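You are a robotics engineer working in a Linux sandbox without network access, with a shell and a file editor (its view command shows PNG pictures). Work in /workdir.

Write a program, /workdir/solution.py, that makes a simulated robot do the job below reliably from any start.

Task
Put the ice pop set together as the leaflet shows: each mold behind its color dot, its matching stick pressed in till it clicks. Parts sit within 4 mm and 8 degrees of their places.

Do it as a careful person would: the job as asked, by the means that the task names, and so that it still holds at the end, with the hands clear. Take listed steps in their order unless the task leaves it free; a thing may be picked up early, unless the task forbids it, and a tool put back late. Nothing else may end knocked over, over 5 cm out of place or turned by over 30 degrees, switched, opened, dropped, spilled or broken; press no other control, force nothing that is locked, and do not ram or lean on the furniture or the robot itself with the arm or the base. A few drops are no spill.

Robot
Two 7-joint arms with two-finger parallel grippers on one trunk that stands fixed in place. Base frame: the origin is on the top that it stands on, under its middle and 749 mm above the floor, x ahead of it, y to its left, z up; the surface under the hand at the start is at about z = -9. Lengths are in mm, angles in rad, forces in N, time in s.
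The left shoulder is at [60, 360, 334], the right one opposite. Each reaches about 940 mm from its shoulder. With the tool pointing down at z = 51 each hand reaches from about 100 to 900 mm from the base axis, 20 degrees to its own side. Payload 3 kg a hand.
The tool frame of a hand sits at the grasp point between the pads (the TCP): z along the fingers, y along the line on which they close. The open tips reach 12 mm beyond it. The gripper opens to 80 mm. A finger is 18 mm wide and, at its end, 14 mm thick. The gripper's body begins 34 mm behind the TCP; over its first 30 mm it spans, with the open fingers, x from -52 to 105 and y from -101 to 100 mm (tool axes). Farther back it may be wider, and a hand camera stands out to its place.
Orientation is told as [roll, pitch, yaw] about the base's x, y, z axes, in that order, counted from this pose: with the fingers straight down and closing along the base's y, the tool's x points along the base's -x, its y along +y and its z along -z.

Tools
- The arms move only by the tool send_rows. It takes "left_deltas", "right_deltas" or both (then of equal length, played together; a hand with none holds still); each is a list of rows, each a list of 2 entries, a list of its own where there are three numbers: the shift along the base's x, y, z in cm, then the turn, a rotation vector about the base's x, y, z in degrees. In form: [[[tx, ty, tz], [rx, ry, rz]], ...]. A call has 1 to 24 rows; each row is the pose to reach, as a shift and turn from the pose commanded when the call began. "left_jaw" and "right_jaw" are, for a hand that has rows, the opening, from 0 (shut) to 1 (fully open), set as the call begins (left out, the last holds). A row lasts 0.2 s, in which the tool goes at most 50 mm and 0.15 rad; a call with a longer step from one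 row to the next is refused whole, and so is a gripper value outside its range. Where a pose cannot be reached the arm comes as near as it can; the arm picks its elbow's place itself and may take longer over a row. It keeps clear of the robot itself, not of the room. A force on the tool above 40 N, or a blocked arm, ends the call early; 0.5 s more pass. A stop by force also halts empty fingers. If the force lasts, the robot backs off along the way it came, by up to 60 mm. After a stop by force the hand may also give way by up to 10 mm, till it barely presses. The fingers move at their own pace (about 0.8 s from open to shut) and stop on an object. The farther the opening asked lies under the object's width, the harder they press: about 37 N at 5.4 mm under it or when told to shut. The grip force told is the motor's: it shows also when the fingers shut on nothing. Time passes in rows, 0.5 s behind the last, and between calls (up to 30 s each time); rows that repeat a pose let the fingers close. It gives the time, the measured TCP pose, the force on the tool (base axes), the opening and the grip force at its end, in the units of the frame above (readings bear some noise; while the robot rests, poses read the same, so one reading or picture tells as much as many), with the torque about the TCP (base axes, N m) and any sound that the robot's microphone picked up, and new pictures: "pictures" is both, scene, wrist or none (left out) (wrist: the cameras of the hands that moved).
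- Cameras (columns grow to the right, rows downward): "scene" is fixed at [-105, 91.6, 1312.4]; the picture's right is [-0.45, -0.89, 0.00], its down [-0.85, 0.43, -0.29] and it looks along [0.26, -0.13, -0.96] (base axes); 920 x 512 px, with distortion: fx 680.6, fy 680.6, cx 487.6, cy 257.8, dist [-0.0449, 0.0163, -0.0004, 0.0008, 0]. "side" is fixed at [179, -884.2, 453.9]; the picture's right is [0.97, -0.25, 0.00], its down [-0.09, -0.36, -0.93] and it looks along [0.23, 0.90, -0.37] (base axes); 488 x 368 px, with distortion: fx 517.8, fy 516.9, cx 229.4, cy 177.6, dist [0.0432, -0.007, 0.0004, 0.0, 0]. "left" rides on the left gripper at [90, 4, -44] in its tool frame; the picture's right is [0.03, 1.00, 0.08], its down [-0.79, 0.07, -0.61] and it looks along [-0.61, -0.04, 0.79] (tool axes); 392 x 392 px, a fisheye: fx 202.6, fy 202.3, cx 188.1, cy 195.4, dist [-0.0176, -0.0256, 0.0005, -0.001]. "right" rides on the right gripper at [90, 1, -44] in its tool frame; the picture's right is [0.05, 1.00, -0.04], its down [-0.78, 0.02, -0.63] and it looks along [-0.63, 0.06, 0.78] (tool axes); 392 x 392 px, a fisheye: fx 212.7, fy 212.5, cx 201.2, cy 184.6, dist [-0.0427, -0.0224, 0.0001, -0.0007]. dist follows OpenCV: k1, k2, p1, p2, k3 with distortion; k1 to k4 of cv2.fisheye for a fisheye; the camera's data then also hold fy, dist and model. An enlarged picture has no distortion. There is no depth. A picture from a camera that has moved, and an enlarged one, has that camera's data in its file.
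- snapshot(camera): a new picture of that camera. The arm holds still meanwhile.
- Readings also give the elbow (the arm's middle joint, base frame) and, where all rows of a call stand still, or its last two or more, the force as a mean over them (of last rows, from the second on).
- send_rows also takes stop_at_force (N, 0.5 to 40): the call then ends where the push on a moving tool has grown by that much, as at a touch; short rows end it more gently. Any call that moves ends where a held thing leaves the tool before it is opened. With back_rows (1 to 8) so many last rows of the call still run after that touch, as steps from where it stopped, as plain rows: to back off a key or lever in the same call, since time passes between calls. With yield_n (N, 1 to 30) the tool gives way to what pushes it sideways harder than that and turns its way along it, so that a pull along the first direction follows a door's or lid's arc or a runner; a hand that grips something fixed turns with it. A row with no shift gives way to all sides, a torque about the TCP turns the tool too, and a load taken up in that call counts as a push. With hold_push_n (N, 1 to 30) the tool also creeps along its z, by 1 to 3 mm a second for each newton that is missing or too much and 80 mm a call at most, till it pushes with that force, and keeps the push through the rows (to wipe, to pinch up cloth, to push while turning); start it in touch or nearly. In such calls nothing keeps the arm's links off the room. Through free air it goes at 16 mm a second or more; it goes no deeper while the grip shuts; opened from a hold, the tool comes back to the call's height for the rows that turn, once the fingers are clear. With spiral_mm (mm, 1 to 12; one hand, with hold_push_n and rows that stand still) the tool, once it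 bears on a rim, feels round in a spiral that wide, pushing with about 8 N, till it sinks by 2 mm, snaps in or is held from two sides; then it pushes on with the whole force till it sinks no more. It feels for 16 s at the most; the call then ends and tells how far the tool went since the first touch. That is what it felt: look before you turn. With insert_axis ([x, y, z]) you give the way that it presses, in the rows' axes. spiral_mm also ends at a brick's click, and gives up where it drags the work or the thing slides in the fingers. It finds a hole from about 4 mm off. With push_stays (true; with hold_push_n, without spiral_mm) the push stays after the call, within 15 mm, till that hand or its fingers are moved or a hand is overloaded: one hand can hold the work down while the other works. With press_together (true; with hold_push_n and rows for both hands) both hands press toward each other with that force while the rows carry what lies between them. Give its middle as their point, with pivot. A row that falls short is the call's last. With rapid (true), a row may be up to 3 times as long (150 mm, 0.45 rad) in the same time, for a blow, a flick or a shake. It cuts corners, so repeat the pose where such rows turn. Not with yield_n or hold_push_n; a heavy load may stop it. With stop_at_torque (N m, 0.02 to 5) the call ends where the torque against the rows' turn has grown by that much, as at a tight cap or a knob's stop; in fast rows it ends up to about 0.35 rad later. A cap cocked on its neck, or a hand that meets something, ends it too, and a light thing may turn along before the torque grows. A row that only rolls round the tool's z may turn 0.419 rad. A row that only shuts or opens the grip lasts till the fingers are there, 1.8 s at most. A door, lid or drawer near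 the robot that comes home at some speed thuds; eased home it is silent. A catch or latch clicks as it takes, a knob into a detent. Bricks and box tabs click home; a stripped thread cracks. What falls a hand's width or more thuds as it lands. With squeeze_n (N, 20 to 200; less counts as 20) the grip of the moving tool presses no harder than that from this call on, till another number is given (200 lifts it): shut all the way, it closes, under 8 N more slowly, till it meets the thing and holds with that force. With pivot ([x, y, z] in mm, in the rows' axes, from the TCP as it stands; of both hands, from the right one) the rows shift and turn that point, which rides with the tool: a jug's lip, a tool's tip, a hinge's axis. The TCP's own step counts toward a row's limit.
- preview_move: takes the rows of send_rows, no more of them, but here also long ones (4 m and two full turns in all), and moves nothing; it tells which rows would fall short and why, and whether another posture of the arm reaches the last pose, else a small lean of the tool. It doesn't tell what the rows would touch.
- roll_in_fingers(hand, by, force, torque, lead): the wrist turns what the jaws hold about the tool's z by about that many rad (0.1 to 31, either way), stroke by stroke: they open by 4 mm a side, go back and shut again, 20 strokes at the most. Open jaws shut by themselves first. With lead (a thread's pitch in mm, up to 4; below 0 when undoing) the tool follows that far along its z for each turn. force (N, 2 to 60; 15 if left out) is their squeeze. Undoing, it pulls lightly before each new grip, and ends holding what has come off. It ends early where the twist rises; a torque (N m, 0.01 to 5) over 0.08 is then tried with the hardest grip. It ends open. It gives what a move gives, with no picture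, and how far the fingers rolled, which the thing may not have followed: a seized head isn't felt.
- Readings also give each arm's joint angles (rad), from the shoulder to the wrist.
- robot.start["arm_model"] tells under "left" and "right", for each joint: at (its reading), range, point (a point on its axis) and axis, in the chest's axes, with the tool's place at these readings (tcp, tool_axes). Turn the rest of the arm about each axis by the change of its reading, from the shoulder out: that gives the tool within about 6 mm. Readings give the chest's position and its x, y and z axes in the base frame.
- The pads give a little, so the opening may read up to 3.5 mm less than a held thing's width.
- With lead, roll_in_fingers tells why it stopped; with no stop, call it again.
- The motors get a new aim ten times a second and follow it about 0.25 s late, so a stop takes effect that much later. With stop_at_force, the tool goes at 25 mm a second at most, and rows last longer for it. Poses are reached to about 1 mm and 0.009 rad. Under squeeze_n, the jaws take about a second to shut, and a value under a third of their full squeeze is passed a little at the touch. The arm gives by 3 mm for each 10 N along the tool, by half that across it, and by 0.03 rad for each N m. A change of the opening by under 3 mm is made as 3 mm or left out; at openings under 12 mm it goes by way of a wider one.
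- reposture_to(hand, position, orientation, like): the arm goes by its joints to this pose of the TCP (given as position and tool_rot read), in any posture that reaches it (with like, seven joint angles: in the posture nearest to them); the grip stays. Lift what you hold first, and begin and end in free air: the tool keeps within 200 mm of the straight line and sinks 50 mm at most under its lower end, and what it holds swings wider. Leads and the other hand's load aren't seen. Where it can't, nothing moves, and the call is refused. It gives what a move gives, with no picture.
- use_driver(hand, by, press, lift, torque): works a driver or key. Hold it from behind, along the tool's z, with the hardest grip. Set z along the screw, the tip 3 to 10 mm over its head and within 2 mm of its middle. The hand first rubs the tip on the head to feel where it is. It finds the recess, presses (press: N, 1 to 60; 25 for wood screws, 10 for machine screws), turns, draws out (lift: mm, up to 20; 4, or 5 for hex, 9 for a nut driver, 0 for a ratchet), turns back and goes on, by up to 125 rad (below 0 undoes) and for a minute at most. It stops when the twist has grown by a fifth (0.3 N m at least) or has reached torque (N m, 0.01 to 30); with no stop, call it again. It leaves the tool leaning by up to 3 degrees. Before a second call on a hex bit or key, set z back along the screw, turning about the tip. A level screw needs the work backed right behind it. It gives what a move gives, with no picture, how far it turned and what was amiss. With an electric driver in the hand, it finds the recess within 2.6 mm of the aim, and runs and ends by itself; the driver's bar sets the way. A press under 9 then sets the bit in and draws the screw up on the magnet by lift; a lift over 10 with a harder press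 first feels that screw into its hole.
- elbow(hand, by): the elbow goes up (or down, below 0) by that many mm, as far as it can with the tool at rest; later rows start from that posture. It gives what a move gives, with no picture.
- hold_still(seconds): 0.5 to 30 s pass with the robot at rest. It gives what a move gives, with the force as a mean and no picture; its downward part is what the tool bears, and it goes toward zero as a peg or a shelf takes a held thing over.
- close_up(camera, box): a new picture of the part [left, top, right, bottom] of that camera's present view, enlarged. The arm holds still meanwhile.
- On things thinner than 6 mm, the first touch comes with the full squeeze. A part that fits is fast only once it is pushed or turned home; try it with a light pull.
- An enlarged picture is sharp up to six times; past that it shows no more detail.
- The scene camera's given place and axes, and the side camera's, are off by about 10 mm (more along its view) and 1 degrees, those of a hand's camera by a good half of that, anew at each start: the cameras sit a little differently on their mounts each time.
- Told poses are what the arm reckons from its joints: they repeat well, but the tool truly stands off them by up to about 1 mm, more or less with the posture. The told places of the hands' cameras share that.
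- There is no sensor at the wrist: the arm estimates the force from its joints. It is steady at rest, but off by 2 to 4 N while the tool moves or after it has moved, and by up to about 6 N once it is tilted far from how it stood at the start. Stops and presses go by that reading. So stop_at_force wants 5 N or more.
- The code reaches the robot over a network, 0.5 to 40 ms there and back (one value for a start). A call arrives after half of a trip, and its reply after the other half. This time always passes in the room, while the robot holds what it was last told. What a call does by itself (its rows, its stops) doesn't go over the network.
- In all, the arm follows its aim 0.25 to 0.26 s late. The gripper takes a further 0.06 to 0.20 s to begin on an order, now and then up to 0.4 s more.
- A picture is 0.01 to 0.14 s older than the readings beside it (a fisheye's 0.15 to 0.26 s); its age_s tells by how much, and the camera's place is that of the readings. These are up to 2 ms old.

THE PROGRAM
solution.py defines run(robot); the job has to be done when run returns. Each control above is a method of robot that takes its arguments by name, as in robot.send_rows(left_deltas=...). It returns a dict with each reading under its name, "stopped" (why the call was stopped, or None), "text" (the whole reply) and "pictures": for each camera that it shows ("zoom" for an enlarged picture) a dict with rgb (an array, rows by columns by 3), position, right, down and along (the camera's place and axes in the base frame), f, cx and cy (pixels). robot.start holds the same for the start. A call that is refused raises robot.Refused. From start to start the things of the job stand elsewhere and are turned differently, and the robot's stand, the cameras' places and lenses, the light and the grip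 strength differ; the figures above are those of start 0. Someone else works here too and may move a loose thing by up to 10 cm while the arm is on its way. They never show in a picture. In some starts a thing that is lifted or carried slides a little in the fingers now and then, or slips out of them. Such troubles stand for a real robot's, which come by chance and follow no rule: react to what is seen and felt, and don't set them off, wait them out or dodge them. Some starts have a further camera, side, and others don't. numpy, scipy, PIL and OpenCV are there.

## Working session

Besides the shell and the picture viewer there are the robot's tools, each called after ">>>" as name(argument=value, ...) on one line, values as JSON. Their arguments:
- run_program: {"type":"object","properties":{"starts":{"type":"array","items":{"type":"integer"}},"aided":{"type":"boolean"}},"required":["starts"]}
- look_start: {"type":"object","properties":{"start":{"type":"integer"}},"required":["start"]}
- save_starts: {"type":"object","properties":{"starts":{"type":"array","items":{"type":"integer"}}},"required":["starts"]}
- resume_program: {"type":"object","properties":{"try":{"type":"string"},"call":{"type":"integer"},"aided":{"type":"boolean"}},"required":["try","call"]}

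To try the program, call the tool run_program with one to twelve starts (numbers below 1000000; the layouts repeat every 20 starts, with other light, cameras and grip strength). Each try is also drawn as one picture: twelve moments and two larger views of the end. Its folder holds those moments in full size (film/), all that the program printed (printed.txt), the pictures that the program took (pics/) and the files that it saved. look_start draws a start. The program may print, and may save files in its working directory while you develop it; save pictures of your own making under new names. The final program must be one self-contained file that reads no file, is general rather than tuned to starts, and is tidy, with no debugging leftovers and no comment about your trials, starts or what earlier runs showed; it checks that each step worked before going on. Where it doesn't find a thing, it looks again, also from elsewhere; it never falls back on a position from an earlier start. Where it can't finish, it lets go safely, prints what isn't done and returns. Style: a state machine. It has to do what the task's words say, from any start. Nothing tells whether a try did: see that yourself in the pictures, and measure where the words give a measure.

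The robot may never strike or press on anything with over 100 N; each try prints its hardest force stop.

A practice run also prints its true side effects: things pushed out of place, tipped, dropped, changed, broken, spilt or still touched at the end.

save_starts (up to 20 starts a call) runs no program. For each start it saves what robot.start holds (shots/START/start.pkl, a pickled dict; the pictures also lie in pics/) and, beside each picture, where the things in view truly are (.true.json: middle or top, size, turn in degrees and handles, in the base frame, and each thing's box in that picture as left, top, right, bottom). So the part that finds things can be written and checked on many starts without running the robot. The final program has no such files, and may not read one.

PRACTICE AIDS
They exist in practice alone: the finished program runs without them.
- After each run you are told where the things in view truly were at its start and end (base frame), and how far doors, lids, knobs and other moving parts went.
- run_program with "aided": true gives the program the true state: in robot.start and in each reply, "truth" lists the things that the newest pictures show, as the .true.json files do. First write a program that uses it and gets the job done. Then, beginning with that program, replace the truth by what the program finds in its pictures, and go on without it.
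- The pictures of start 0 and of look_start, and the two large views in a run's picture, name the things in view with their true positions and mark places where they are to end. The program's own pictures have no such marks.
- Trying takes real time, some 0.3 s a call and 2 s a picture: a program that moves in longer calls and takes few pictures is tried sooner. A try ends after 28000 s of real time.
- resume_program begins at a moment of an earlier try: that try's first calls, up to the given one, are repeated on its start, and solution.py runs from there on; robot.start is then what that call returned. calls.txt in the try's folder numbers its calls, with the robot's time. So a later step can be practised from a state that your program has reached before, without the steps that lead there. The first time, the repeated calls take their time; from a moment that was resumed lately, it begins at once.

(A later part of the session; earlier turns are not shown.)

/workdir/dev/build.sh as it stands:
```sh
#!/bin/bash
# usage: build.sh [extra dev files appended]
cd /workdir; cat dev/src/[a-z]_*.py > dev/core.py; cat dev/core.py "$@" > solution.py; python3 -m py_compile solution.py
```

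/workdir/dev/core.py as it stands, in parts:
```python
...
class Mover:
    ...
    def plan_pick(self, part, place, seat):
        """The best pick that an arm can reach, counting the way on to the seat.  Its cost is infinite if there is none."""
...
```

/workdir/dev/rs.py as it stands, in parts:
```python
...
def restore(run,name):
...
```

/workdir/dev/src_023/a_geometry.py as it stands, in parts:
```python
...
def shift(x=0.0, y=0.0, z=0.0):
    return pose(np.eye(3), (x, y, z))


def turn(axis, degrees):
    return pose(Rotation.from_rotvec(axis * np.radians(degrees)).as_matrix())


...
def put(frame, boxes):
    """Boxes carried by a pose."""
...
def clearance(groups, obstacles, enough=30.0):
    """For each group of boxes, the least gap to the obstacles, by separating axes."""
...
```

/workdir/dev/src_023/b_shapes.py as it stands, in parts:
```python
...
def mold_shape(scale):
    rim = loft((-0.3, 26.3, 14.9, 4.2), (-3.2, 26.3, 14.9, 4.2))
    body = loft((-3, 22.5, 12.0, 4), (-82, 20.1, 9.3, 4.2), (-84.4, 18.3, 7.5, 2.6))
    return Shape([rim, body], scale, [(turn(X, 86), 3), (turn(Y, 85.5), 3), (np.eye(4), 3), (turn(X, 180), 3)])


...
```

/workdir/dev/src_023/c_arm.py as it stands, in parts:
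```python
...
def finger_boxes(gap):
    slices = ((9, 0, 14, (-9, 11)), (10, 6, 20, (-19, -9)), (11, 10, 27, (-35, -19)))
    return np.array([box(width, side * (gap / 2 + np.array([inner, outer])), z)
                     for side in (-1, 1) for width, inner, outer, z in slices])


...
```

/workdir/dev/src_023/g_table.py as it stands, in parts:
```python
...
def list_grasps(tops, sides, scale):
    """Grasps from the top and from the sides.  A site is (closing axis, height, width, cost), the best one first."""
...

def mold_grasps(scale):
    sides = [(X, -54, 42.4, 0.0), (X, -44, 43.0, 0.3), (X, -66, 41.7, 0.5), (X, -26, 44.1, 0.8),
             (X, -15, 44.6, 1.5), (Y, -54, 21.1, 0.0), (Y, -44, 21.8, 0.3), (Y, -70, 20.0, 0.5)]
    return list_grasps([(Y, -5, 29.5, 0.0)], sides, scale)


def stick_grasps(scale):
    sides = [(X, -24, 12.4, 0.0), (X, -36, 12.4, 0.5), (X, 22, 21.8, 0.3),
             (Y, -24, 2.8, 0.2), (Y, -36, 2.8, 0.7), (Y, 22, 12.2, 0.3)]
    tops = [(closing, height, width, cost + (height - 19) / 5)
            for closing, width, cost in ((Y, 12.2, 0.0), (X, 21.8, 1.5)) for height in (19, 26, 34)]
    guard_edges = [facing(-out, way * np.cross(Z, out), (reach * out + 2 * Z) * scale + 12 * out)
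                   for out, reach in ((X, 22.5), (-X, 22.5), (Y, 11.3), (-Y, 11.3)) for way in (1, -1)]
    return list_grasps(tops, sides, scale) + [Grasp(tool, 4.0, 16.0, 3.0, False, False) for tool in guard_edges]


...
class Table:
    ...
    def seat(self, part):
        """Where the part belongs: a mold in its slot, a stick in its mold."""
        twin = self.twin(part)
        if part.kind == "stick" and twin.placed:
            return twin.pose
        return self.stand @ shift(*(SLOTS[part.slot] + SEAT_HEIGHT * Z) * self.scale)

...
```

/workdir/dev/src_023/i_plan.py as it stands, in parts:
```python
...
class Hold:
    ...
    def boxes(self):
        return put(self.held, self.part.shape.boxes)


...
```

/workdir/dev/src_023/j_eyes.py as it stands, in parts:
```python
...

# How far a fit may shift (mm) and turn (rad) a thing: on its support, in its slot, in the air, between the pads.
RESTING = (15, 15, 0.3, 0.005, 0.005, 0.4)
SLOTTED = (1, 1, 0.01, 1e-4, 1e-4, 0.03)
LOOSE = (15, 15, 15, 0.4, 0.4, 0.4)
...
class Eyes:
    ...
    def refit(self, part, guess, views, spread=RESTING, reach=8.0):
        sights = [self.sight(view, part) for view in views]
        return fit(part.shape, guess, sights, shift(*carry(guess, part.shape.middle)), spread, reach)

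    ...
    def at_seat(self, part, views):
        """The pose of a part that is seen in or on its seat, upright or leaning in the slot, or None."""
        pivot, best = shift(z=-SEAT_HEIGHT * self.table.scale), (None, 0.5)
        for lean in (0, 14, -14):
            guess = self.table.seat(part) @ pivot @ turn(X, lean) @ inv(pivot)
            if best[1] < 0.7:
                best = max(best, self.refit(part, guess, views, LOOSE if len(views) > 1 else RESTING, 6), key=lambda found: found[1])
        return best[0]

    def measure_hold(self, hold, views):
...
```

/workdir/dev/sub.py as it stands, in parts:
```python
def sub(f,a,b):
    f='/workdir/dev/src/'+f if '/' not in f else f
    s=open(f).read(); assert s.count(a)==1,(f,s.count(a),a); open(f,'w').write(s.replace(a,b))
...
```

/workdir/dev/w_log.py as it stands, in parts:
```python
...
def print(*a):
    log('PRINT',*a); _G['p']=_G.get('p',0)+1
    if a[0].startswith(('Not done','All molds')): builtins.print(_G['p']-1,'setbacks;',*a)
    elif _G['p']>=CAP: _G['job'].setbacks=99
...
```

```bash
cd /workdir/dev && cat sub.py rs.py && python3 - <<'E'
from sub import *
sub('src/g_table.py','''def mold_grasps(scale):
    sides = [(X, -54, 42.4, 0.0), (X, -44, 43.0, 0.3), (X, -66, 41.7, 0.5), (X, -26, 44.1, 0.8),
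             (X, -15, 44.6, 1.5), (Y, -54, 21.1, 0.0), (Y, -44, 21.8, 0.3), (Y, -70, 20.0, 0.5)]
    return list_grasps([(Y, -5, 29.5, 0.0)], sides, scale)
''','''def mold_grasps(scale):
    """From the sides, the fingers have to get past the rim and shut beside it."""
    sides = [(X, -54, 42.4, 0.0), (X, -44, 43.0, 0.3), (X, -66, 41.7, 0.5), (X, -34, 43.6, 0.6), (X, -26, 44.1, 0.8),
             (X, -18, 44.5, 1.5), (Y, -54, 21.1, 0.0), (Y, -44, 21.8, 0.3), (Y, -70, 20.0, 0.5)]
    rim = mold_shape(scale).boxes[:1]

    def room(grasp):
        coming = [put(shift(z=-back), finger_boxes(grasp.opening + 3)) for back in range(0, 60, 15)]
        return clearance(put(grasp.tool, np.array([*coming, finger_boxes(grasp.width)])), rim).min()

    return [grasp for grasp in list_grasps([(Y, -5, 29.5, 0.0)], sides, scale) if grasp.top or room(grasp) > 2.5]
''')
sub('src/g_table.py','''cost + (height - 19) / 5)''','''cost + (height - 22) / 4)''')
sub('src/g_table.py','''for height in (19, 26, 34)]''','''for height in (22, 28, 34)]''')
sub('src/j_eyes.py','''        for lean in (0, 14, -14):
            guess = self.table.seat(part) @ pivot @ turn(X, lean) @ inv(pivot)
            if best[1] < 0.7:
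                best = max(best, self.refit(part, guess, views, LOOSE if len(views) > 1 else RESTING, 6), key=lambda found: found[1])
        return best[0]
''','''        for lean, spread, enough in ((0, UPRIGHT, 0.8), (0, LOOSE, 0.7), (14, LOOSE, 0.7), (-14, LOOSE, 0.7)):
            guess = self.table.seat(part) @ pivot @ turn(X, lean) @ inv(pivot)
            found = self.refit(part, guess, views, spread if len(views) > 1 else RESTING, 6)
            best = max(best, found, key=lambda one: one[1])
            if best[1] > enough:
                break
        return best[0]
''')
sub('src/j_eyes.py','''a thing: on its support, in its slot, in the air, between the pads.
RESTING = (15, 15, 0.3, 0.005, 0.005, 0.4)
''','''a thing, by how it is taken to sit.
RESTING = (15, 15, 0.3, 0.005, 0.005, 0.4)
UPRIGHT = (15, 15, 15, 0.005, 0.005, 0.4)
''')
E
cat src/a_geometry.py | sed -n '1,158p'
```

```text
def sub(f,a,b):
    f='/workdir/dev/src/'+f if '/' not in f else f
    s=open(f).read(); assert s.count(a)==1,(f,s.count(a),a); open(f,'w').write(s.replace(a,b))
def between(f,a,b,new):
    f='/workdir/dev/src/'+f if '/' not in f else f
    s=open(f).read(); i=s.index(a); j=s.index(b,i+1) if b else len(s); open(f,'w').write(s[:i]+new+s[j:])
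from fake import *
import types
def restore(run,name):
    d=pickle.load(open(f'/workdir/runs/{run}/s/{name}.pkl','rb'))
    rb=types.SimpleNamespace(start=d['start'],Refused=FR.Refused); j=Job(rb); j.rig.__class__=FakeRig
    j.rig.reading.update(d['reading']); vars(j.rig).update(d['rig'])
    t=j.table=Table(d['table']['stand'],d['table']['scale'],d['colors']); vars(t).update(d['table'])
    for p,q in zip(t.parts,d['parts']): vars(p).update(q)
    j.eyes=Eyes(j.rig,t,d['hues']); j.mover.obstacles=t.obstacles; j.mover.parked=d['parked']; vars(j).update(d['job'])
    j.part=None if d['part'] is None else t.parts[d['part']]; h=d['hold']
    if h: j.mover.hold=Hold(h[0],t.parts[h[1]],t.parts[h[1]].grasps[h[2]],h[3])
    t.by={str(p):p for p in t.parts}
    return j
"""Puts the ice pop set together, as a state machine.

The order is the leaflet's: molds of the back row, molds of the front row, then
their sticks row by row.  A lying part is picked up by one hand and taken over
from its top end by the other, which sets it in from above.

Lengths are in mm.  A pose is a 4 x 4 matrix, in the base frame unless named otherwise.
"""
import contextlib
import functools
import heapq
import itertools
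from dataclasses import dataclass, field
from enum import Enum, auto

import cv2
import numpy as np
from numpy.linalg import inv, norm
from scipy import ndimage
from scipy.optimize import least_squares, linear_sum_assignment
from scipy.spatial.transform import Rotation

# ---------------------------------------------------------------- geometry

X, Y, Z = np.eye(3)


def unit(v):
    return v / np.maximum(norm(v, axis=-1, keepdims=True), 1e-9)


def pose(axes, origin=(0, 0, 0)):
    out = np.zeros(np.shape(axes)[:-2] + (4, 4))
    out[..., :3, :3], out[..., :3, 3], out[..., 3, 3] = axes, origin, 1
    return out


def shift(x=0.0, y=0.0, z=0.0):
    return pose(np.eye(3), (x, y, z))


def turn(axis, degrees):
    return pose(Rotation.from_rotvec(axis * np.radians(degrees)).as_matrix())


def nudge(step):
    """The pose made of a shift and a rotation vector."""
    return pose(Rotation.from_rotvec(step[3:]).as_matrix(), step[:3])


def flat_pose(x, y, z, degrees):
    return shift(x, y, z) @ turn(Z, degrees)


def facing(z, x, origin=(0, 0, 0)):
    """The pose with this z axis whose x axis is nearest to x."""
    z = unit(z)
    x = unit(x - z * (x @ z))
    return pose(np.column_stack([x, np.cross(z, x), z]), origin)


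def carry(frame, points):
    return np.asarray(points, float) @ frame[:3, :3].T + frame[:3, 3]


def spin(frame):
    return Rotation.from_matrix(frame[..., :3, :3]).as_rotvec()


def apart(a, b):
    """Distance and angle (degrees) between two poses."""
    return norm(a[:3, 3] - b[:3, 3]), np.degrees(norm(spin(inv(a) @ b)))


def within(a, b, distance, degrees):
    return bool(np.all(np.less_equal(apart(a, b), (distance, degrees))))


def grid(*values):
    return np.stack(np.meshgrid(*values, indexing="ij"), -1).reshape(-1, len(values)).astype(float)


def box(x, y, z, pad=0.0):
    """A box from its ranges: a pose whose last row holds the half sizes and a rounded padding."""
    ranges = np.array([r if np.ndim(r) else (-r, r) for r in (x, y, z)], float)
    out = shift(*ranges.mean(1))
    out[3] = *(abs(ranges[:, 1] - ranges[:, 0]) / 2), pad
    return out


def capsule(start, end, radius):
    along = np.subtract(end, start)
    out = facing(along, np.eye(3)[np.argmin(abs(along))], np.add(start, end) / 2)
    out[3] = 0, 0, norm(along) / 2, radius
    return out


def put(frame, boxes):
    """Boxes carried by a pose."""
    bare = np.array(boxes, float)
    bare[..., 3, :] = 0, 0, 0, 1
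    out = frame @ bare
    out[..., 3, :] = np.asarray(boxes)[..., 3, :]
    return out


def joined(groups):
    return np.concatenate([np.zeros((0, 4, 4)), *groups])


def padded(boxes, pad):
    return boxes + np.diag([0, 0, 0, pad])


def scaled(boxes, scale):
    out = np.array(boxes)
    out[..., :3, 3] *= scale
    out[..., 3, :] *= scale
    return out


def corners(boxes):
    signs = grid((-1, 1), (-1, 1), (-1, 1))
    return np.concatenate([carry(b, signs * b[3, :3]) for b in boxes])


def clearance(groups, obstacles, enough=30.0):
    """For each group of boxes, the least gap to the obstacles, by separating axes."""
    boxes = groups.reshape(-1, 4, 4)
    beyond = sum(np.maximum(abs(boxes[:, :3, 3] @ axis.T - (obstacles[:, :3, 3] * axis).sum(1)) - half, 0) ** 2
                 for axis, half in zip(obstacles[:, :3, :3].transpose(2, 0, 1), obstacles[:, 3, :3].T))
    radii = norm(boxes[:, 3, :3], axis=1) + boxes[:, 3, 3]
    i, j = np.nonzero(beyond < (radii[:, None] + obstacles[:, 3, 3] + enough) ** 2)
    a, b = boxes[i], obstacles[j]
    link = (b[:, :3, 3] - a[:, :3, 3])[:, None]
    edges_a, edges_b = a[:, :3, :3].swapaxes(1, 2), b[:, :3, :3].swapaxes(1, 2)
    edges = np.concatenate([edges_a, edges_b], 1)
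    crossed = np.cross(edges_a[:, :, None], edges_b[:, None]).reshape(-1, 9, 3)
    sideways = link - edges * (edges * link).sum(2, keepdims=True)
    axes = unit(np.concatenate([edges, crossed, sideways, link], 1) + 1e-6)
    gaps = abs((axes * link).sum(2))
    for one in (a, b):
        gaps -= (abs(axes @ one[:, :3, :3]) * one[:, None, 3, :3]).sum(2) + one[:, None, 3, 3]
    out = np.full(len(boxes), float(enough))
    np.minimum.at(out, i, gaps.max(1))
    return out.reshape(groups.shape[:-2]).min(-1)


def hidden(eye, points, boxes):
    """Which points lie in or behind one of the boxes, as seen from the eye."""
    start = np.einsum("bi,bij->bj", eye - boxes[:, :3, 3], boxes[:, :3, :3])
    ray = np.einsum("ni,bij->nbj", points - eye, boxes[:, :3, :3]) + 1e-9
    half = boxes[:, 3, :3] + boxes[:, 3, 3:] + 1
    one, other = (-half - start) / ray, (half - start) / ray
    enter, leave = np.minimum(one, other).max(2), np.maximum(one, other).min(2)
    return ((enter < leave) & (enter < 1) & (enter > 0)).any(1)
```

```bash
cd /workdir/dev && cat > /tmp/t.py <<'E'
import sys,glob,os,time; sys.path.insert(0,'/workdir/dev')
from rs import *
out=[]
for run in sorted(glob.glob('/workdir/runs/023_start*')):
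    run=os.path.basename(run)
    names=sorted((os.path.basename(f)[:-4] for f in glob.glob(f'/workdir/runs/{run}/s/*CHOOSE.pkl')),key=lambda n:int(n.split('_')[0]))
    row=[]
    for n in names:
        j=restore(run,n)
        due=[p for p in j.due() if p.pose is not None]
        if not due or len(due)<len(j.due()): continue
        best=np.inf
        for p in due:
            best=min(best,j.mover.plan_pick(p,p.pose,j.table.seat(p)).cost)
            if best<8: break
        row.append('%s%.0f'%(due[0].kind[0],best))
    print(run,len(j.table.parts[0].grasps),' '.join(row),flush=True)
E
cp core.py /tmp/core_old.py; (python3 /tmp/t.py > /tmp/old.txt 2>&1 &) ; sleep 8; ./build.sh dev/w_log.py; time python3 /tmp/t.py > /tmp/new.txt 2>&1; sleep 5; paste -d'\n' /tmp/old.txt /tmp/new.txt
```

```text
Still running in the background as job /tmp/bash_jobs.1000/82eebc4d73cb (pid 8384).
```

```bash
paste -d'\n' /tmp/old.txt /tmp/new.txt
```

```text
023_start60 3692 m7 m8 m9 m7 m11 m12 s3 s3 s2 s2 s2 s2
023_start60 3476 m7 m8 m9 m7 m11 m12 s3 s3 s2 s2 s2 s2
023_start61 3692 m12 m16 m10 m18 m20 m6 m8 m8 m18 m9 s5 s7 s4 s4 s3 s4
023_start61 3460 m12 m16 m10 m19 m20 m6 m8 m8 m18 m9 s5 s7 s3 s4 s2 s4
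023_start62 3692 m7 m7 m8 m6 m6 m8 s5 s5 s6 s3 s5 s7
023_start62 3444 m7 m7 m8 m6 m6 m8 s4 s4 s6 s3 s5 s6
023_start63 3692 m8 m10 m10 m7 m8 m13 s4 s5 s8 s4 s5 s9
023_start63 3472 m8 m10 m10 m7 m8 m13 s4 s5 s8 s3 s4 s9
023_start64 3692 m6 m6 m12 m6 m7 m18 m7 s3 s4 s3 s3 s5 s3

023_start65 3692 m6 m7 m7 m7 m10 m10 m19 m11 s3 s2 s3 s2 s2 s3

023_start66 3692 m7 m8 m8 m6 m6 m9 s5 s4 s2 s2 s2 s3
```

```bash
paste -d'\n' /tmp/old.txt /tmp/new.txt | tail -n +9; grep -h "cpu" /workdir/runs/023_*/log.txt; top -bn1 | head -12
```

```text
023_start64 3692 m6 m6 m12 m6 m7 m18 m7 s3 s4 s3 s3 s5 s3
023_start64 3472 m6 m6 m12 m6 m7 m18 m7 s3 s4 s3 s3 s5 s2
023_start65 3692 m6 m7 m7 m7 m10 m10 m19 m11 s3 s2 s3 s2 s2 s3
023_start65 3356 m6 m7 m7 m7 m10 m10 m12 m11 s2 s2 s2 s2 s2 s3
023_start66 3692 m7 m8 m8 m6 m6 m9 s5 s4 s2 s2 s2 s3
023_start66 3478 m7 m8 m8 m6 m6 m9 s4 s4 s2 s2 s2 s3
023_start67 3692 m7 m7 m10 m19 m7 m7 m10 m18 m7 m10 s3 s2 s4 s3 s4 s5
023_start67 3476 m7 m7 m10 m19 m7 m7 m10 m18 m7 m10 s3 s2 s3 s3 s4 s5
023_start68 3692 m8 m8 m8 m6 m9 m10 s6 s3 s8 s5 s3 s4
023_start68 3498 m8 m8 m8 m6 m9 m10 s5 s2 s8 s4 s3 s3
023_start69 3692 m8 m9 m9 m10 m9 m10 m19 m19 m7 s4 s5 s7 s6 s5 s7
023_start69 3478 m8 m9 m9 m10 m9 m10 m19 m20 m7 s4 s5 s7 s5 s5 s6
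023_start70 3692 m7 m6 m8 m7 m6 m6 s5 s3 s6 s3 s4 s3

023_start71 3692 m6 m7 m8 m7 m8 m11 m3 s3 s3 s4 s4 s3 s3

 985.3 cpu 144 pictures 150 calls 694
1305.2 cpu 311 pictures 176 calls 830
 949.0 cpu 130 pictures 150 calls 682
1071.7 cpu 259 pictures 150 calls 698
1016.5 cpu 194 pictures 152 calls 703
1106.9 cpu 186 pictures 172 calls 776
 958.0 cpu 144 pictures 150 calls 681
1259.2 cpu 277 pictures 173 calls 808
 920.4 cpu 112 pictures 150 calls 691
1269.0 cpu 222 pictures 183 calls 873
 936.9 cpu 104 pictures 150 calls 692
1006.8 cpu 161 pictures 162 calls 752
top - 13:02:36 up 10:32,  0 users,  load average: 1.11, 1.38, 1.58
Tasks: 83 total, 2 running, 81 sleep, 0 d-sleep, 0 stopped, 0 zombie
%Cpu(s): 65.1 us,  2.3 sy,  0.0 ni, 30.2 id,  0.0 wa,  0.0 hi,  0.0 si,  2.3 st 
MiB Mem :   3984.7 total,   3379.4 free,    467.8 used,    406.5 buff/cache     
MiB Swap:      0.0 total,      0.0 free,      0.0 used.   3516.9 avail Mem 

  PID USER      PR  NI    VIRT    RES    SHR S  %CPU  %MEM     TIME+ COMMAND
 8397 agent     20   0  509016 113096  53000 R 122.8   2.8  18:44.82 python3.13
  443 root      20   0   17576  11960   5520 S   4.9   0.3   2:43.75 python3.13
    1 root      10 -10   66700  14480  10048 S   0.0   0.4   4:08.36 process_a+
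    2 root      20   0       0      0      0 S   0.0   0.0   0:00.01 kthreadd
    3 root      20   0       0      0      0 S   0.0   0.0   0:00.00 pool_work+
```

```bash
cd /workdir && ls -d runs/0{1[4-9],2}* | wc -l; grep -B3 "met something on its way in" runs/0{1[4-9],2}*/log.txt | grep -v refit | cut -c1-170; grep -i -A3 "stand" runs/023_start69/*.txt | grep -v log.txt | head -20; ls runs/023_start69
```

```text
59
runs/016_start23/log.txt- 133.0     send left [200.9 -74.3 186. ] off [ 0.2 -0.  -0.2] gap 30.4 F [ 0.  -1.1  0.9]   
runs/016_start23/log.txt- 135.6     send left [200.8 -73.8 136.4] off [0.1 0.4 0.2] gap 30.4 F [ 1.5  0.3 -0.9]   
runs/016_start23/log.txt- 138.6     send left [200.5 -74.1  88. ] off [-0.2  0.   7.7] gap 29.2 F [ 0.5 -0.8  1.9] NOT REACHED stopped in row 12 (left hand): the force on
runs/016_start23/log.txt: 138.6 PRINT red mold, set_in: it met something on its way in
--
runs/020_start44/log.txt-1136.6     send left [293.2 -34.7 177.5] off [-0.3  0.2 -0.1] gap 12.7 F [-1.7  0.6 -1.9]   
runs/020_start44/log.txt-1138.0     send left [293.3 -35.1 167.2] off [-0.2 -0.2 17.6] gap 12.7 F [-2.1 -1.1 -2.3] NOT REACHED stopped in row 4 (left hand): the force on 
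runs/020_start44/log.txt-1138.0   hold left [180, 181] [0.9] [ 0.7 -0.3 -0.5] [-0.2  0.1 -0.3] ERR [-0.1  0.4  0.8] tilt 0/0
runs/020_start44/log.txt:1138.0 PRINT blue stick, set_in: it met something on its way in
--
runs/020_start46/log.txt-1091.2     send right [394.8  18.7 177.4] off [ 0.1 -0.4  0.1] gap 12.2 F [-1.7  0.1  0.3]   
runs/020_start46/log.txt-1092.7     send right [395.1  19.4 166.8] off [ 0.4  0.3 17.5] gap 12.2 F [-1.9 -0.4  1.6] NOT REACHED stopped in row 5 (right hand): the force o
runs/020_start46/log.txt-1092.7   hold right [199, 200] [0.91] [-0.4 -0.  -0. ] [-0.2  0.  -0.4] ERR [-0.1 -0.5  0.4] tilt 0/0
runs/020_start46/log.txt:1092.7 PRINT purple stick, set_in: it met something on its way in
--
runs/020_start46/log.txt-1126.0     send right [394.   19.2 177.6] off [0.2 0.3 0.1] gap 12.2 F [-2.1 -0.3 -0.6]   
runs/020_start46/log.txt-1127.4     send right [394.2  18.9 166.5] off [ 0.4 -0.  17. ] gap 12.2 F [-2.4 -1.   0.5] NOT REACHED stopped in row 5 (right hand): the force o
runs/020_start46/log.txt-1127.4   hold right [213, 214] [0.95] [ 0.6  0.2 -0.9] [-0.2 -0.1 -0.3] ERR [-0.4  0.1  1. ] tilt 0/0
runs/020_start46/log.txt:1127.4 PRINT purple stick, set_in: it met something on its way in
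--
runs/020_start46/log.txt-1157.2     send right [393.8  18.6 177.2] off [-0.1 -0.  -0.1] gap 12.2 F [-1.6 -0.3 -0.1]   
runs/020_start46/log.txt-1158.7     send right [394.2  18.8 166.5] off [ 0.3  0.2 17.2] gap 12.2 F [-1.4 -1.4  0.3] NOT REACHED stopped in row 5 (right hand): the force o
runs/020_start46/log.txt-1158.7   hold right [227, 228] [0.94] [ 0.5  0.4 -0.3] [-0.3  0.2 -0.9] ERR [-0.3  0.3  0.3] tilt 0/0
runs/020_start46/log.txt:1158.7 PRINT purple stick, set_in: it met something on its way in
--
runs/020_start46/log.txt-1188.9     send right [393.8  18.  177.7] off [ 0.1 -0.6  0.5] gap 12.2 F [-2.3  0.2  0.5]   
runs/020_start46/log.txt-1190.3     send right [394.4  19.1 166.6] off [ 0.7  0.5 17.4] gap 12.2 F [-2.  -0.8  0.5] NOT REACHED stopped in row 4 (right hand): the force o
runs/020_start46/log.txt-1190.3   hold right [241, 242] [0.97] [ 0.7  0.3 -0.5] [-0.3  0.1 -0.9] ERR [-0.3  0.5  0.6] tilt 0/0
runs/020_start46/log.txt:1190.3 PRINT purple stick, set_in: it met something on its way in
--
runs/020_start46/log.txt-1219.8     send right [394.2  18.4 177.2] off [ 0.4 -0.3 -0.3] gap 12.2 F [-2.  -1.4  1.5]   
runs/020_start46/log.txt-1221.3     send right [394.3  18.5 166.6] off [ 0.5 -0.2 17.1] gap 12.2 F [-2.3  0.4  1.6] NOT REACHED stopped in row 5 (right hand): the force o
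runs/020_start46/log.txt-1221.3   hold right [255, 256] [0.96] [ 0.7  0.  -0.6] [-0.3 -0.1 -0.8] ERR [-0.1 -0.3  0.8] tilt 1/0
runs/020_start46/log.txt:1221.3 PRINT purple stick, set_in: it met something on its way in
--
runs/020_start46/log.txt-1252.8     send right [394.3  18.9 176.8] off [ 0.3 -0.1 -0.5] gap 12.2 F [-2.1 -1.3 -0.1]   
runs/020_start46/log.txt-1254.2     send right [394.8  20.3 166.8] off [ 0.8  1.4 17.5] gap 12.2 F [-1.7 -1.4  1. ] NOT REACHED stopped in row 5 (right hand): the force o
runs/020_start46/log.txt-1254.2   hold right [269, 270] [0.95] [ 0.6  0.2 -0.2] [-0.3  0.3 -0.9] ERR [0.2 0.6 0.6] tilt 0/0
runs/020_start46/log.txt:1254.2 PRINT purple stick, set_in: it met something on its way in
--
runs/020_start46/log.txt-1286.0     send right [394.5  19.2 177.4] off [0.3 0.1 0.3] gap 12.2 F [-1.9 -0.3  0.8]   
runs/020_start46/log.txt-1287.3     send right [395.1  19.6 166.5] off [ 0.9  0.6 17.3] gap 12.2 F [-1.6 -1.1  1.7] NOT REACHED stopped in row 4 (right hand): the force o
runs/020_start46/log.txt-1287.3   hold right [283, 284] [0.95] [ 0.8  0.4 -0.6] [-0.4  0.2 -0.5] ERR [ 0.2 -0.   0.6] tilt 0/0
runs/020_start46/log.txt:1287.3 PRINT purple stick, set_in: it met something on its way in
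--
runs/020_start46/log.txt-1319.2     send right [394.2  19.2 177.2] off [ 0.3 -0.   0. ] gap 12.2 F [-2.8 -0.8 -1. ]   
runs/020_start46/log.txt-1320.5     send right [394.5  19.8 166.7] off [ 0.6  0.6 17.5] gap 12.2 F [-2.  -0.9  0.8] NOT REACHED stopped in row 4 (right hand): the force o
runs/020_start46/log.txt-1320.5   hold right [297, 298] [0.96] [ 0.6  0.3 -0.3] [-0.4  0.4 -0.6] ERR [-0.2  0.2  0.6] tilt 0/0
runs/020_start46/log.txt:1320.5 PRINT purple stick, set_in: it met something on its way in
--
runs/020_start46/log.txt-1352.2     send right [393.6  19.5 176.7] off [-0.5  0.6 -0.4] gap 12.2 F [-2.  -1.5 -0.6]   
runs/020_start46/log.txt-1353.6     send right [394.1  19.4 166.5] off [ 0.   0.5 17.4] gap 12.2 F [-1.7 -0.3  1.5] NOT REACHED stopped in row 5 (right hand): the force o
runs/020_start46/log.txt-1353.6   hold right [311, 312] [0.94] [ 0.6  0.3 -0.5] [-0.3  0.3 -0.5] ERR [0.5 0.7 0.6] tilt 0/0
runs/020_start46/log.txt:1353.6 PRINT purple stick, set_in: it met something on its way in
--
runs/020_start46/log.txt-1385.3     send right [393.9  19.2 176.8] off [-0.4  0.4 -0.5] gap 12.2 F [-2.6 -1.6  1.7]   
runs/020_start46/log.txt-1386.8     send right [393.7  19.3 166.7] off [-0.5  0.5 17.4] gap 12.2 F [-3.1 -0.7  1.8] NOT REACHED stopped in row 5 (right hand): the force o
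runs/020_start46/log.txt-1386.8   hold right [325, 326] [0.94] [ 0.7  0.4 -0.1] [-0.2  0.6 -0.6] ERR [0.1 0.6 0.4] tilt 0/0
runs/020_start46/log.txt:1386.8 PRINT purple stick, set_in: it met something on its way in
--
runs/020_start48/log.txt- 827.7     send right [325.9  36.2 188. ] off [-0.2  0.4 -0. ] gap 30.3 F [ 0.5 -1.4 -0.9]   
runs/020_start48/log.txt- 830.3     send right [326.2  36.3 145.9] off [0.1 0.5 7.9] gap 30.3 F [0.5 0.8 1.5] NOT REACHED stopped in row 5 (right hand): the force on the 
runs/020_start48/log.txt- 830.3   hold right [163, 164] [0.98] [ 0.6 -0.  -0.5] [-1.8 -0.  -0. ] ERR [-0.3  1.1 -0.1] tilt 1/1
runs/020_start48/log.txt: 830.3 PRINT blue mold, set_in: it met something on its way in
--
runs/020_start48/log.txt- 857.4     send right [326.   35.3 187.5] off [-0.6 -0.2 -0.3] gap 30.3 F [ 0.2 -0.4 -0.3]   
runs/020_start48/log.txt- 860.1     send right [326.6  35.7 145.6] off [-0.   0.2  7.8] gap 30.3 F [ 0.7 -0.5  0.2] NOT REACHED stopped in row 5 (right hand): the force o
runs/020_start48/log.txt- 860.1   hold right [173, 174] [0.97] [ 0.2 -0.1 -0.6] [-2.   0.1 -0.4] ERR [-0.3  0.2 -0.3] tilt 0/1
runs/020_start48/log.txt: 860.1 PRINT blue mold, set_in: it met something on its way in
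--
runs/020_start48/log.txt- 886.9     send right [326.9  35.6 187.9] off [ 0.3  0.  -0. ] gap 30.3 F [ 0.6 -0.7 -0.3]   
runs/020_start48/log.txt- 889.6     send right [326.9  36.3 146. ] off [0.3 0.8 8.1] gap 30.3 F [0.6 0.4 1.5] NOT REACHED stopped in row 5 (right hand): the force on the 
runs/020_start48/log.txt- 889.6   hold right [183, 184] [0.99] [ 0.5 -0.1 -0.8] [-2.5  1.2 -0.3] ERR [-0.4  1.   0.3] tilt 0/1
runs/020_start48/log.txt: 889.6 PRINT blue mold, set_in: it met something on its way in
--
runs/020_start48/log.txt- 915.9     send right [326.5  36.1 187.5] off [-0.1  0.5  0. ] gap 30.3 F [ 0.  -0.8 -0.5]   
runs/020_start48/log.txt- 918.6     send right [326.6  36.6 145.6] off [-0.   1.   8.1] gap 30.3 F [0.8 0.  0.2] NOT REACHED stopped in row 5 (right hand): the force on t
runs/020_start48/log.txt- 918.6   hold right [193, 194] [0.99] [ 0.3 -0.3 -1. ] [-3.   2.1 -0.3] ERR [0.1 0.2 0.1] tilt 1/1
runs/020_start48/log.txt: 918.6 PRINT blue mold, set_in: it met something on its way in
--
runs/022_start42/log.txt- 513.3     send right [307.8 -68.6 130.4] off [ 0.3 -0.3 -0.6] gap 27.4 F [0.4 0.3 1.3]   
runs/022_start42/log.txt- 515.0     send right [308.6 -67.9 113.4] off [ 1.   0.3 38.5] gap 27.4 F [ 0.6 -0.3 -0.1] NOT REACHED stopped in row 6 (right hand): the force o
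runs/022_start42/log.txt- 515.0   hold right [88, 89] [0.82] [0.1 0.3 0.1] [-0.1  0.4 -0.5] ERR [-0.5 -0.6  0.2] tilt 1/2
runs/022_start42/log.txt: 515.0 PRINT green mold, set_in: it met something on its way in
--
runs/022_start42/log.txt- 540.6     send right [306.9 -67.9 130.4] off [ 0.4  0.5 -0.3] gap 27.4 F [-0.2 -0.9  0.2]   
runs/022_start42/log.txt- 542.1     send right [307.1 -67.8 116.1] off [ 0.6  0.5 41.4] gap 27.4 F [ 1.  -1.9  1.5] NOT REACHED stopped in row 5 (right hand): the force o
runs/022_start42/log.txt- 542.1   hold right [98, 99] [0.81] [ 0.6  0.4 -0.6] [-1.5  0.8 -0.5] ERR [-0.1 -0.6  0.6] tilt 1/1
runs/022_start42/log.txt: 542.1 PRINT green mold, set_in: it met something on its way in
--
runs/022_start44/log.txt-2947.3     send right [224.4 -40.4 177.5] off [ 0.3 -0.5 -0.3] gap 12.7 F [-2.5  0.1  1.5]   
runs/022_start44/log.txt-2948.5     send right [224.2 -40.  169.3] off [ 0.2 -0.1 19.5] gap 12.7 F [-1.7  0.3  2.3] NOT REACHED stopped in row 4 (right hand): the force o
runs/022_start44/log.txt-2948.5   hold right [513, 514] [0.87] [-0.2  0.  -0.2] [-0.4 -0.9  0.3] ERR [1.7 1.1 0.5] tilt 1/0
runs/022_start44/log.txt:2948.5 PRINT green stick, set_in: it met something on its way in
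--
runs/022_start44/log.txt-2973.1     send right [223.7 -40.1 177.4] off [-0.3 -0.3 -0.2] gap 12.7 F [-1.8  1.2 -0.3]   
runs/022_start44/log.txt-2974.3     send right [223.8 -39.5 169.4] off [-0.2  0.3 19.7] gap 12.7 F [-1.1  0.1  2.1] NOT REACHED stopped in row 4 (right hand): the force o
runs/022_start44/log.txt-2974.3   hold right [525, 526] [0.87] [ 0.   0.1 -0.1] [-0.1 -0.8  0.4] ERR [1.2 1.5 0.5] tilt 1/0
runs/022_start44/log.txt:2974.3 PRINT green stick, set_in: it met something on its way in
--
runs/022_start44/log.txt-2998.9     send right [224.1 -39.7 178. ] off [0.2 0.1 0.2] gap 12.7 F [-2.4  1.2  0.3]   
runs/022_start44/log.txt-3000.1     send right [223.9 -39.2 169.5] off [-0.   0.6 19.7] gap 12.7 F [-2.7  1.3  0.9] NOT REACHED stopped in row 4 (right hand): the force o
runs/022_start44/log.txt-3000.1   hold right [537, 538] [0.87] [-0.4 -0.   0.1] [-0.4 -0.6  0.2] ERR [1.4 1.8 0.5] tilt 0/0
runs/022_start44/log.txt:3000.1 PRINT green stick, set_in: it met something on its way in
--
runs/022_start44/log.txt-3024.1     send right [223.9 -39.1 177.3] off [ 0.1  0.4 -0.2] gap 12.7 F [-1.1  0.1  2.4]   
runs/022_start44/log.txt-3025.3     send right [224.  -39.1 169.5] off [ 0.2  0.4 20. ] gap 12.7 F [-1.3  0.   2.1] NOT REACHED stopped in row 3 (right hand): the force o
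runs/022_start44/log.txt-3025.3   hold right [549, 550] [0.86] [ 0.1 -0.  -0.3] [-0.1 -0.7  0.3] ERR [1.1 0.8 0.8] tilt 0/0
runs/022_start44/log.txt:3025.3 PRINT green stick, set_in: it met something on its way in
--
runs/022_start44/log.txt-3048.9     send right [224.5 -40.2 177.4] off [ 0.2 -0.5 -0.1] gap 12.7 F [-0.4  0.5  1.3]   
runs/022_start44/log.txt-3050.2     send right [224.4 -39.5 169.4] off [ 0.1  0.2 19.8] gap 12.7 F [-1.4  0.9  2.7] NOT REACHED stopped in row 4 (right hand): the force o
runs/022_start44/log.txt-3050.2   hold right [561, 562] [0.87] [-0.2 -0.  -0. ] [-0.2 -0.3  0.5] ERR [0.8 1.4 0.5] tilt 0/0
runs/022_start44/log.txt:3050.2 PRINT green stick, set_in: it met something on its way in
--
runs/022_start44/log.txt-3074.5     send right [224.4 -39.6 177.6] off [0.2 0.2 0. ] gap 12.7 F [-1.2  1.4  1.2]   
runs/022_start44/log.txt-3075.8     send right [224.3 -39.7 169.4] off [ 0.1  0.1 19.8] gap 12.7 F [-2.6  0.9  2.8] NOT REACHED stopped in row 4 (right hand): the force o
runs/022_start44/log.txt-3075.8   hold right [573, 574] [0.87] [-0.   0.2 -0.2] [-0.3 -0.4  0.5] ERR [1.5 1.5 0.6] tilt 0/0
runs/022_start44/log.txt:3075.8 PRINT green stick, set_in: it met something on its way in
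--
runs/022_start44/log.txt-3098.7     send right [224.3 -39.7 177.7] off [ 0.2 -0.   0.1] gap 12.7 F [-2.7  1.5  0.7]   
runs/022_start44/log.txt-3100.0     send right [224.1 -39.5 169.3] off [ 0.   0.2 19.7] gap 12.7 F [-1.7  0.8  0.8] NOT REACHED stopped in row 4 (right hand): the force o
runs/022_start44/log.txt-3100.0   hold right [585, 586] [0.87] [-0.3 -0.   0. ] [-0.1 -0.5  0.4] ERR [0.6 1.5 0.3] tilt 0/0
runs/022_start44/log.txt:3100.0 PRINT green stick, set_in: it met something on its way in
--
runs/022_start44/log.txt-3124.6     send right [224.4 -39.6 177.6] off [ 0.2  0.3 -0. ] gap 12.7 F [-1.5  1.6  0.3]   
runs/022_start44/log.txt-3125.8     send right [224.4 -39.3 169.4] off [ 0.2  0.6 19.7] gap 12.7 F [-1.7 -0.3  0.9] NOT REACHED stopped in row 4 (right hand): the force o
runs/022_start44/log.txt-3125.8   hold right [597, 598] [0.87] [-0.2 -0.2 -0. ] [-0.2 -0.4  0.4] ERR [0.8 1.5 0.4] tilt 0/0
runs/022_start44/log.txt:3125.8 PRINT green stick, set_in: it met something on its way in
--
runs/022_start51/log.txt- 903.9     send right [427.3 -92.6 129.8] off [ 0.2 -0.   0.4] gap 27.8 F [ 0.7 -0.3 -1.4]   
runs/022_start51/log.txt- 905.5     send right [427.3 -92.3 111.8] off [ 0.2  0.2 38.4] gap 27.8 F [ 0.8  1.9 -1.4] NOT REACHED stopped in row 6 (right hand): the force o
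runs/022_start51/log.txt- 905.5   hold right [160, 161] [0.99] [-0.6 -0.1 -0.2] [0.7 0.1 0.1] ERR [ 0.3  0.2 -0.5] tilt 1/0
runs/022_start51/log.txt: 905.5 PRINT yellow mold, set_in: it met something on its way in
--
runs/023_start69/log.txt- 301.1     send left [292.3 -38.5 135.7] off [ 0.2 -0.3  0.2] gap 29.2 F [ 0.5 -0.5  1.5]   
runs/023_start69/log.txt- 302.7     send left [292.1 -38.3 119. ] off [ 0.1 -0.1 39.5] gap 29.2 F [0.4 0.8 0.3] NOT REACHED stopped in row 5 (left hand): the force on the
runs/023_start69/log.txt- 302.7   hold left [47, 48] [0.96] [ 0.6 -0.   0. ] [ 1.8 -1.  -0.1] 
runs/023_start69/log.txt: 302.7 PRINT red mold, set_in: it met something on its way in
--
--
--
--
--
--
--
--
--
--
--
--
--
--
--
--
--
--
runs/023_start69/printed.txt:2 setbacks; All molds are in the stand and all sticks have clicked.
calls.txt
film
film.png
log.txt
pics
printed.txt
s
solution.py
v
```

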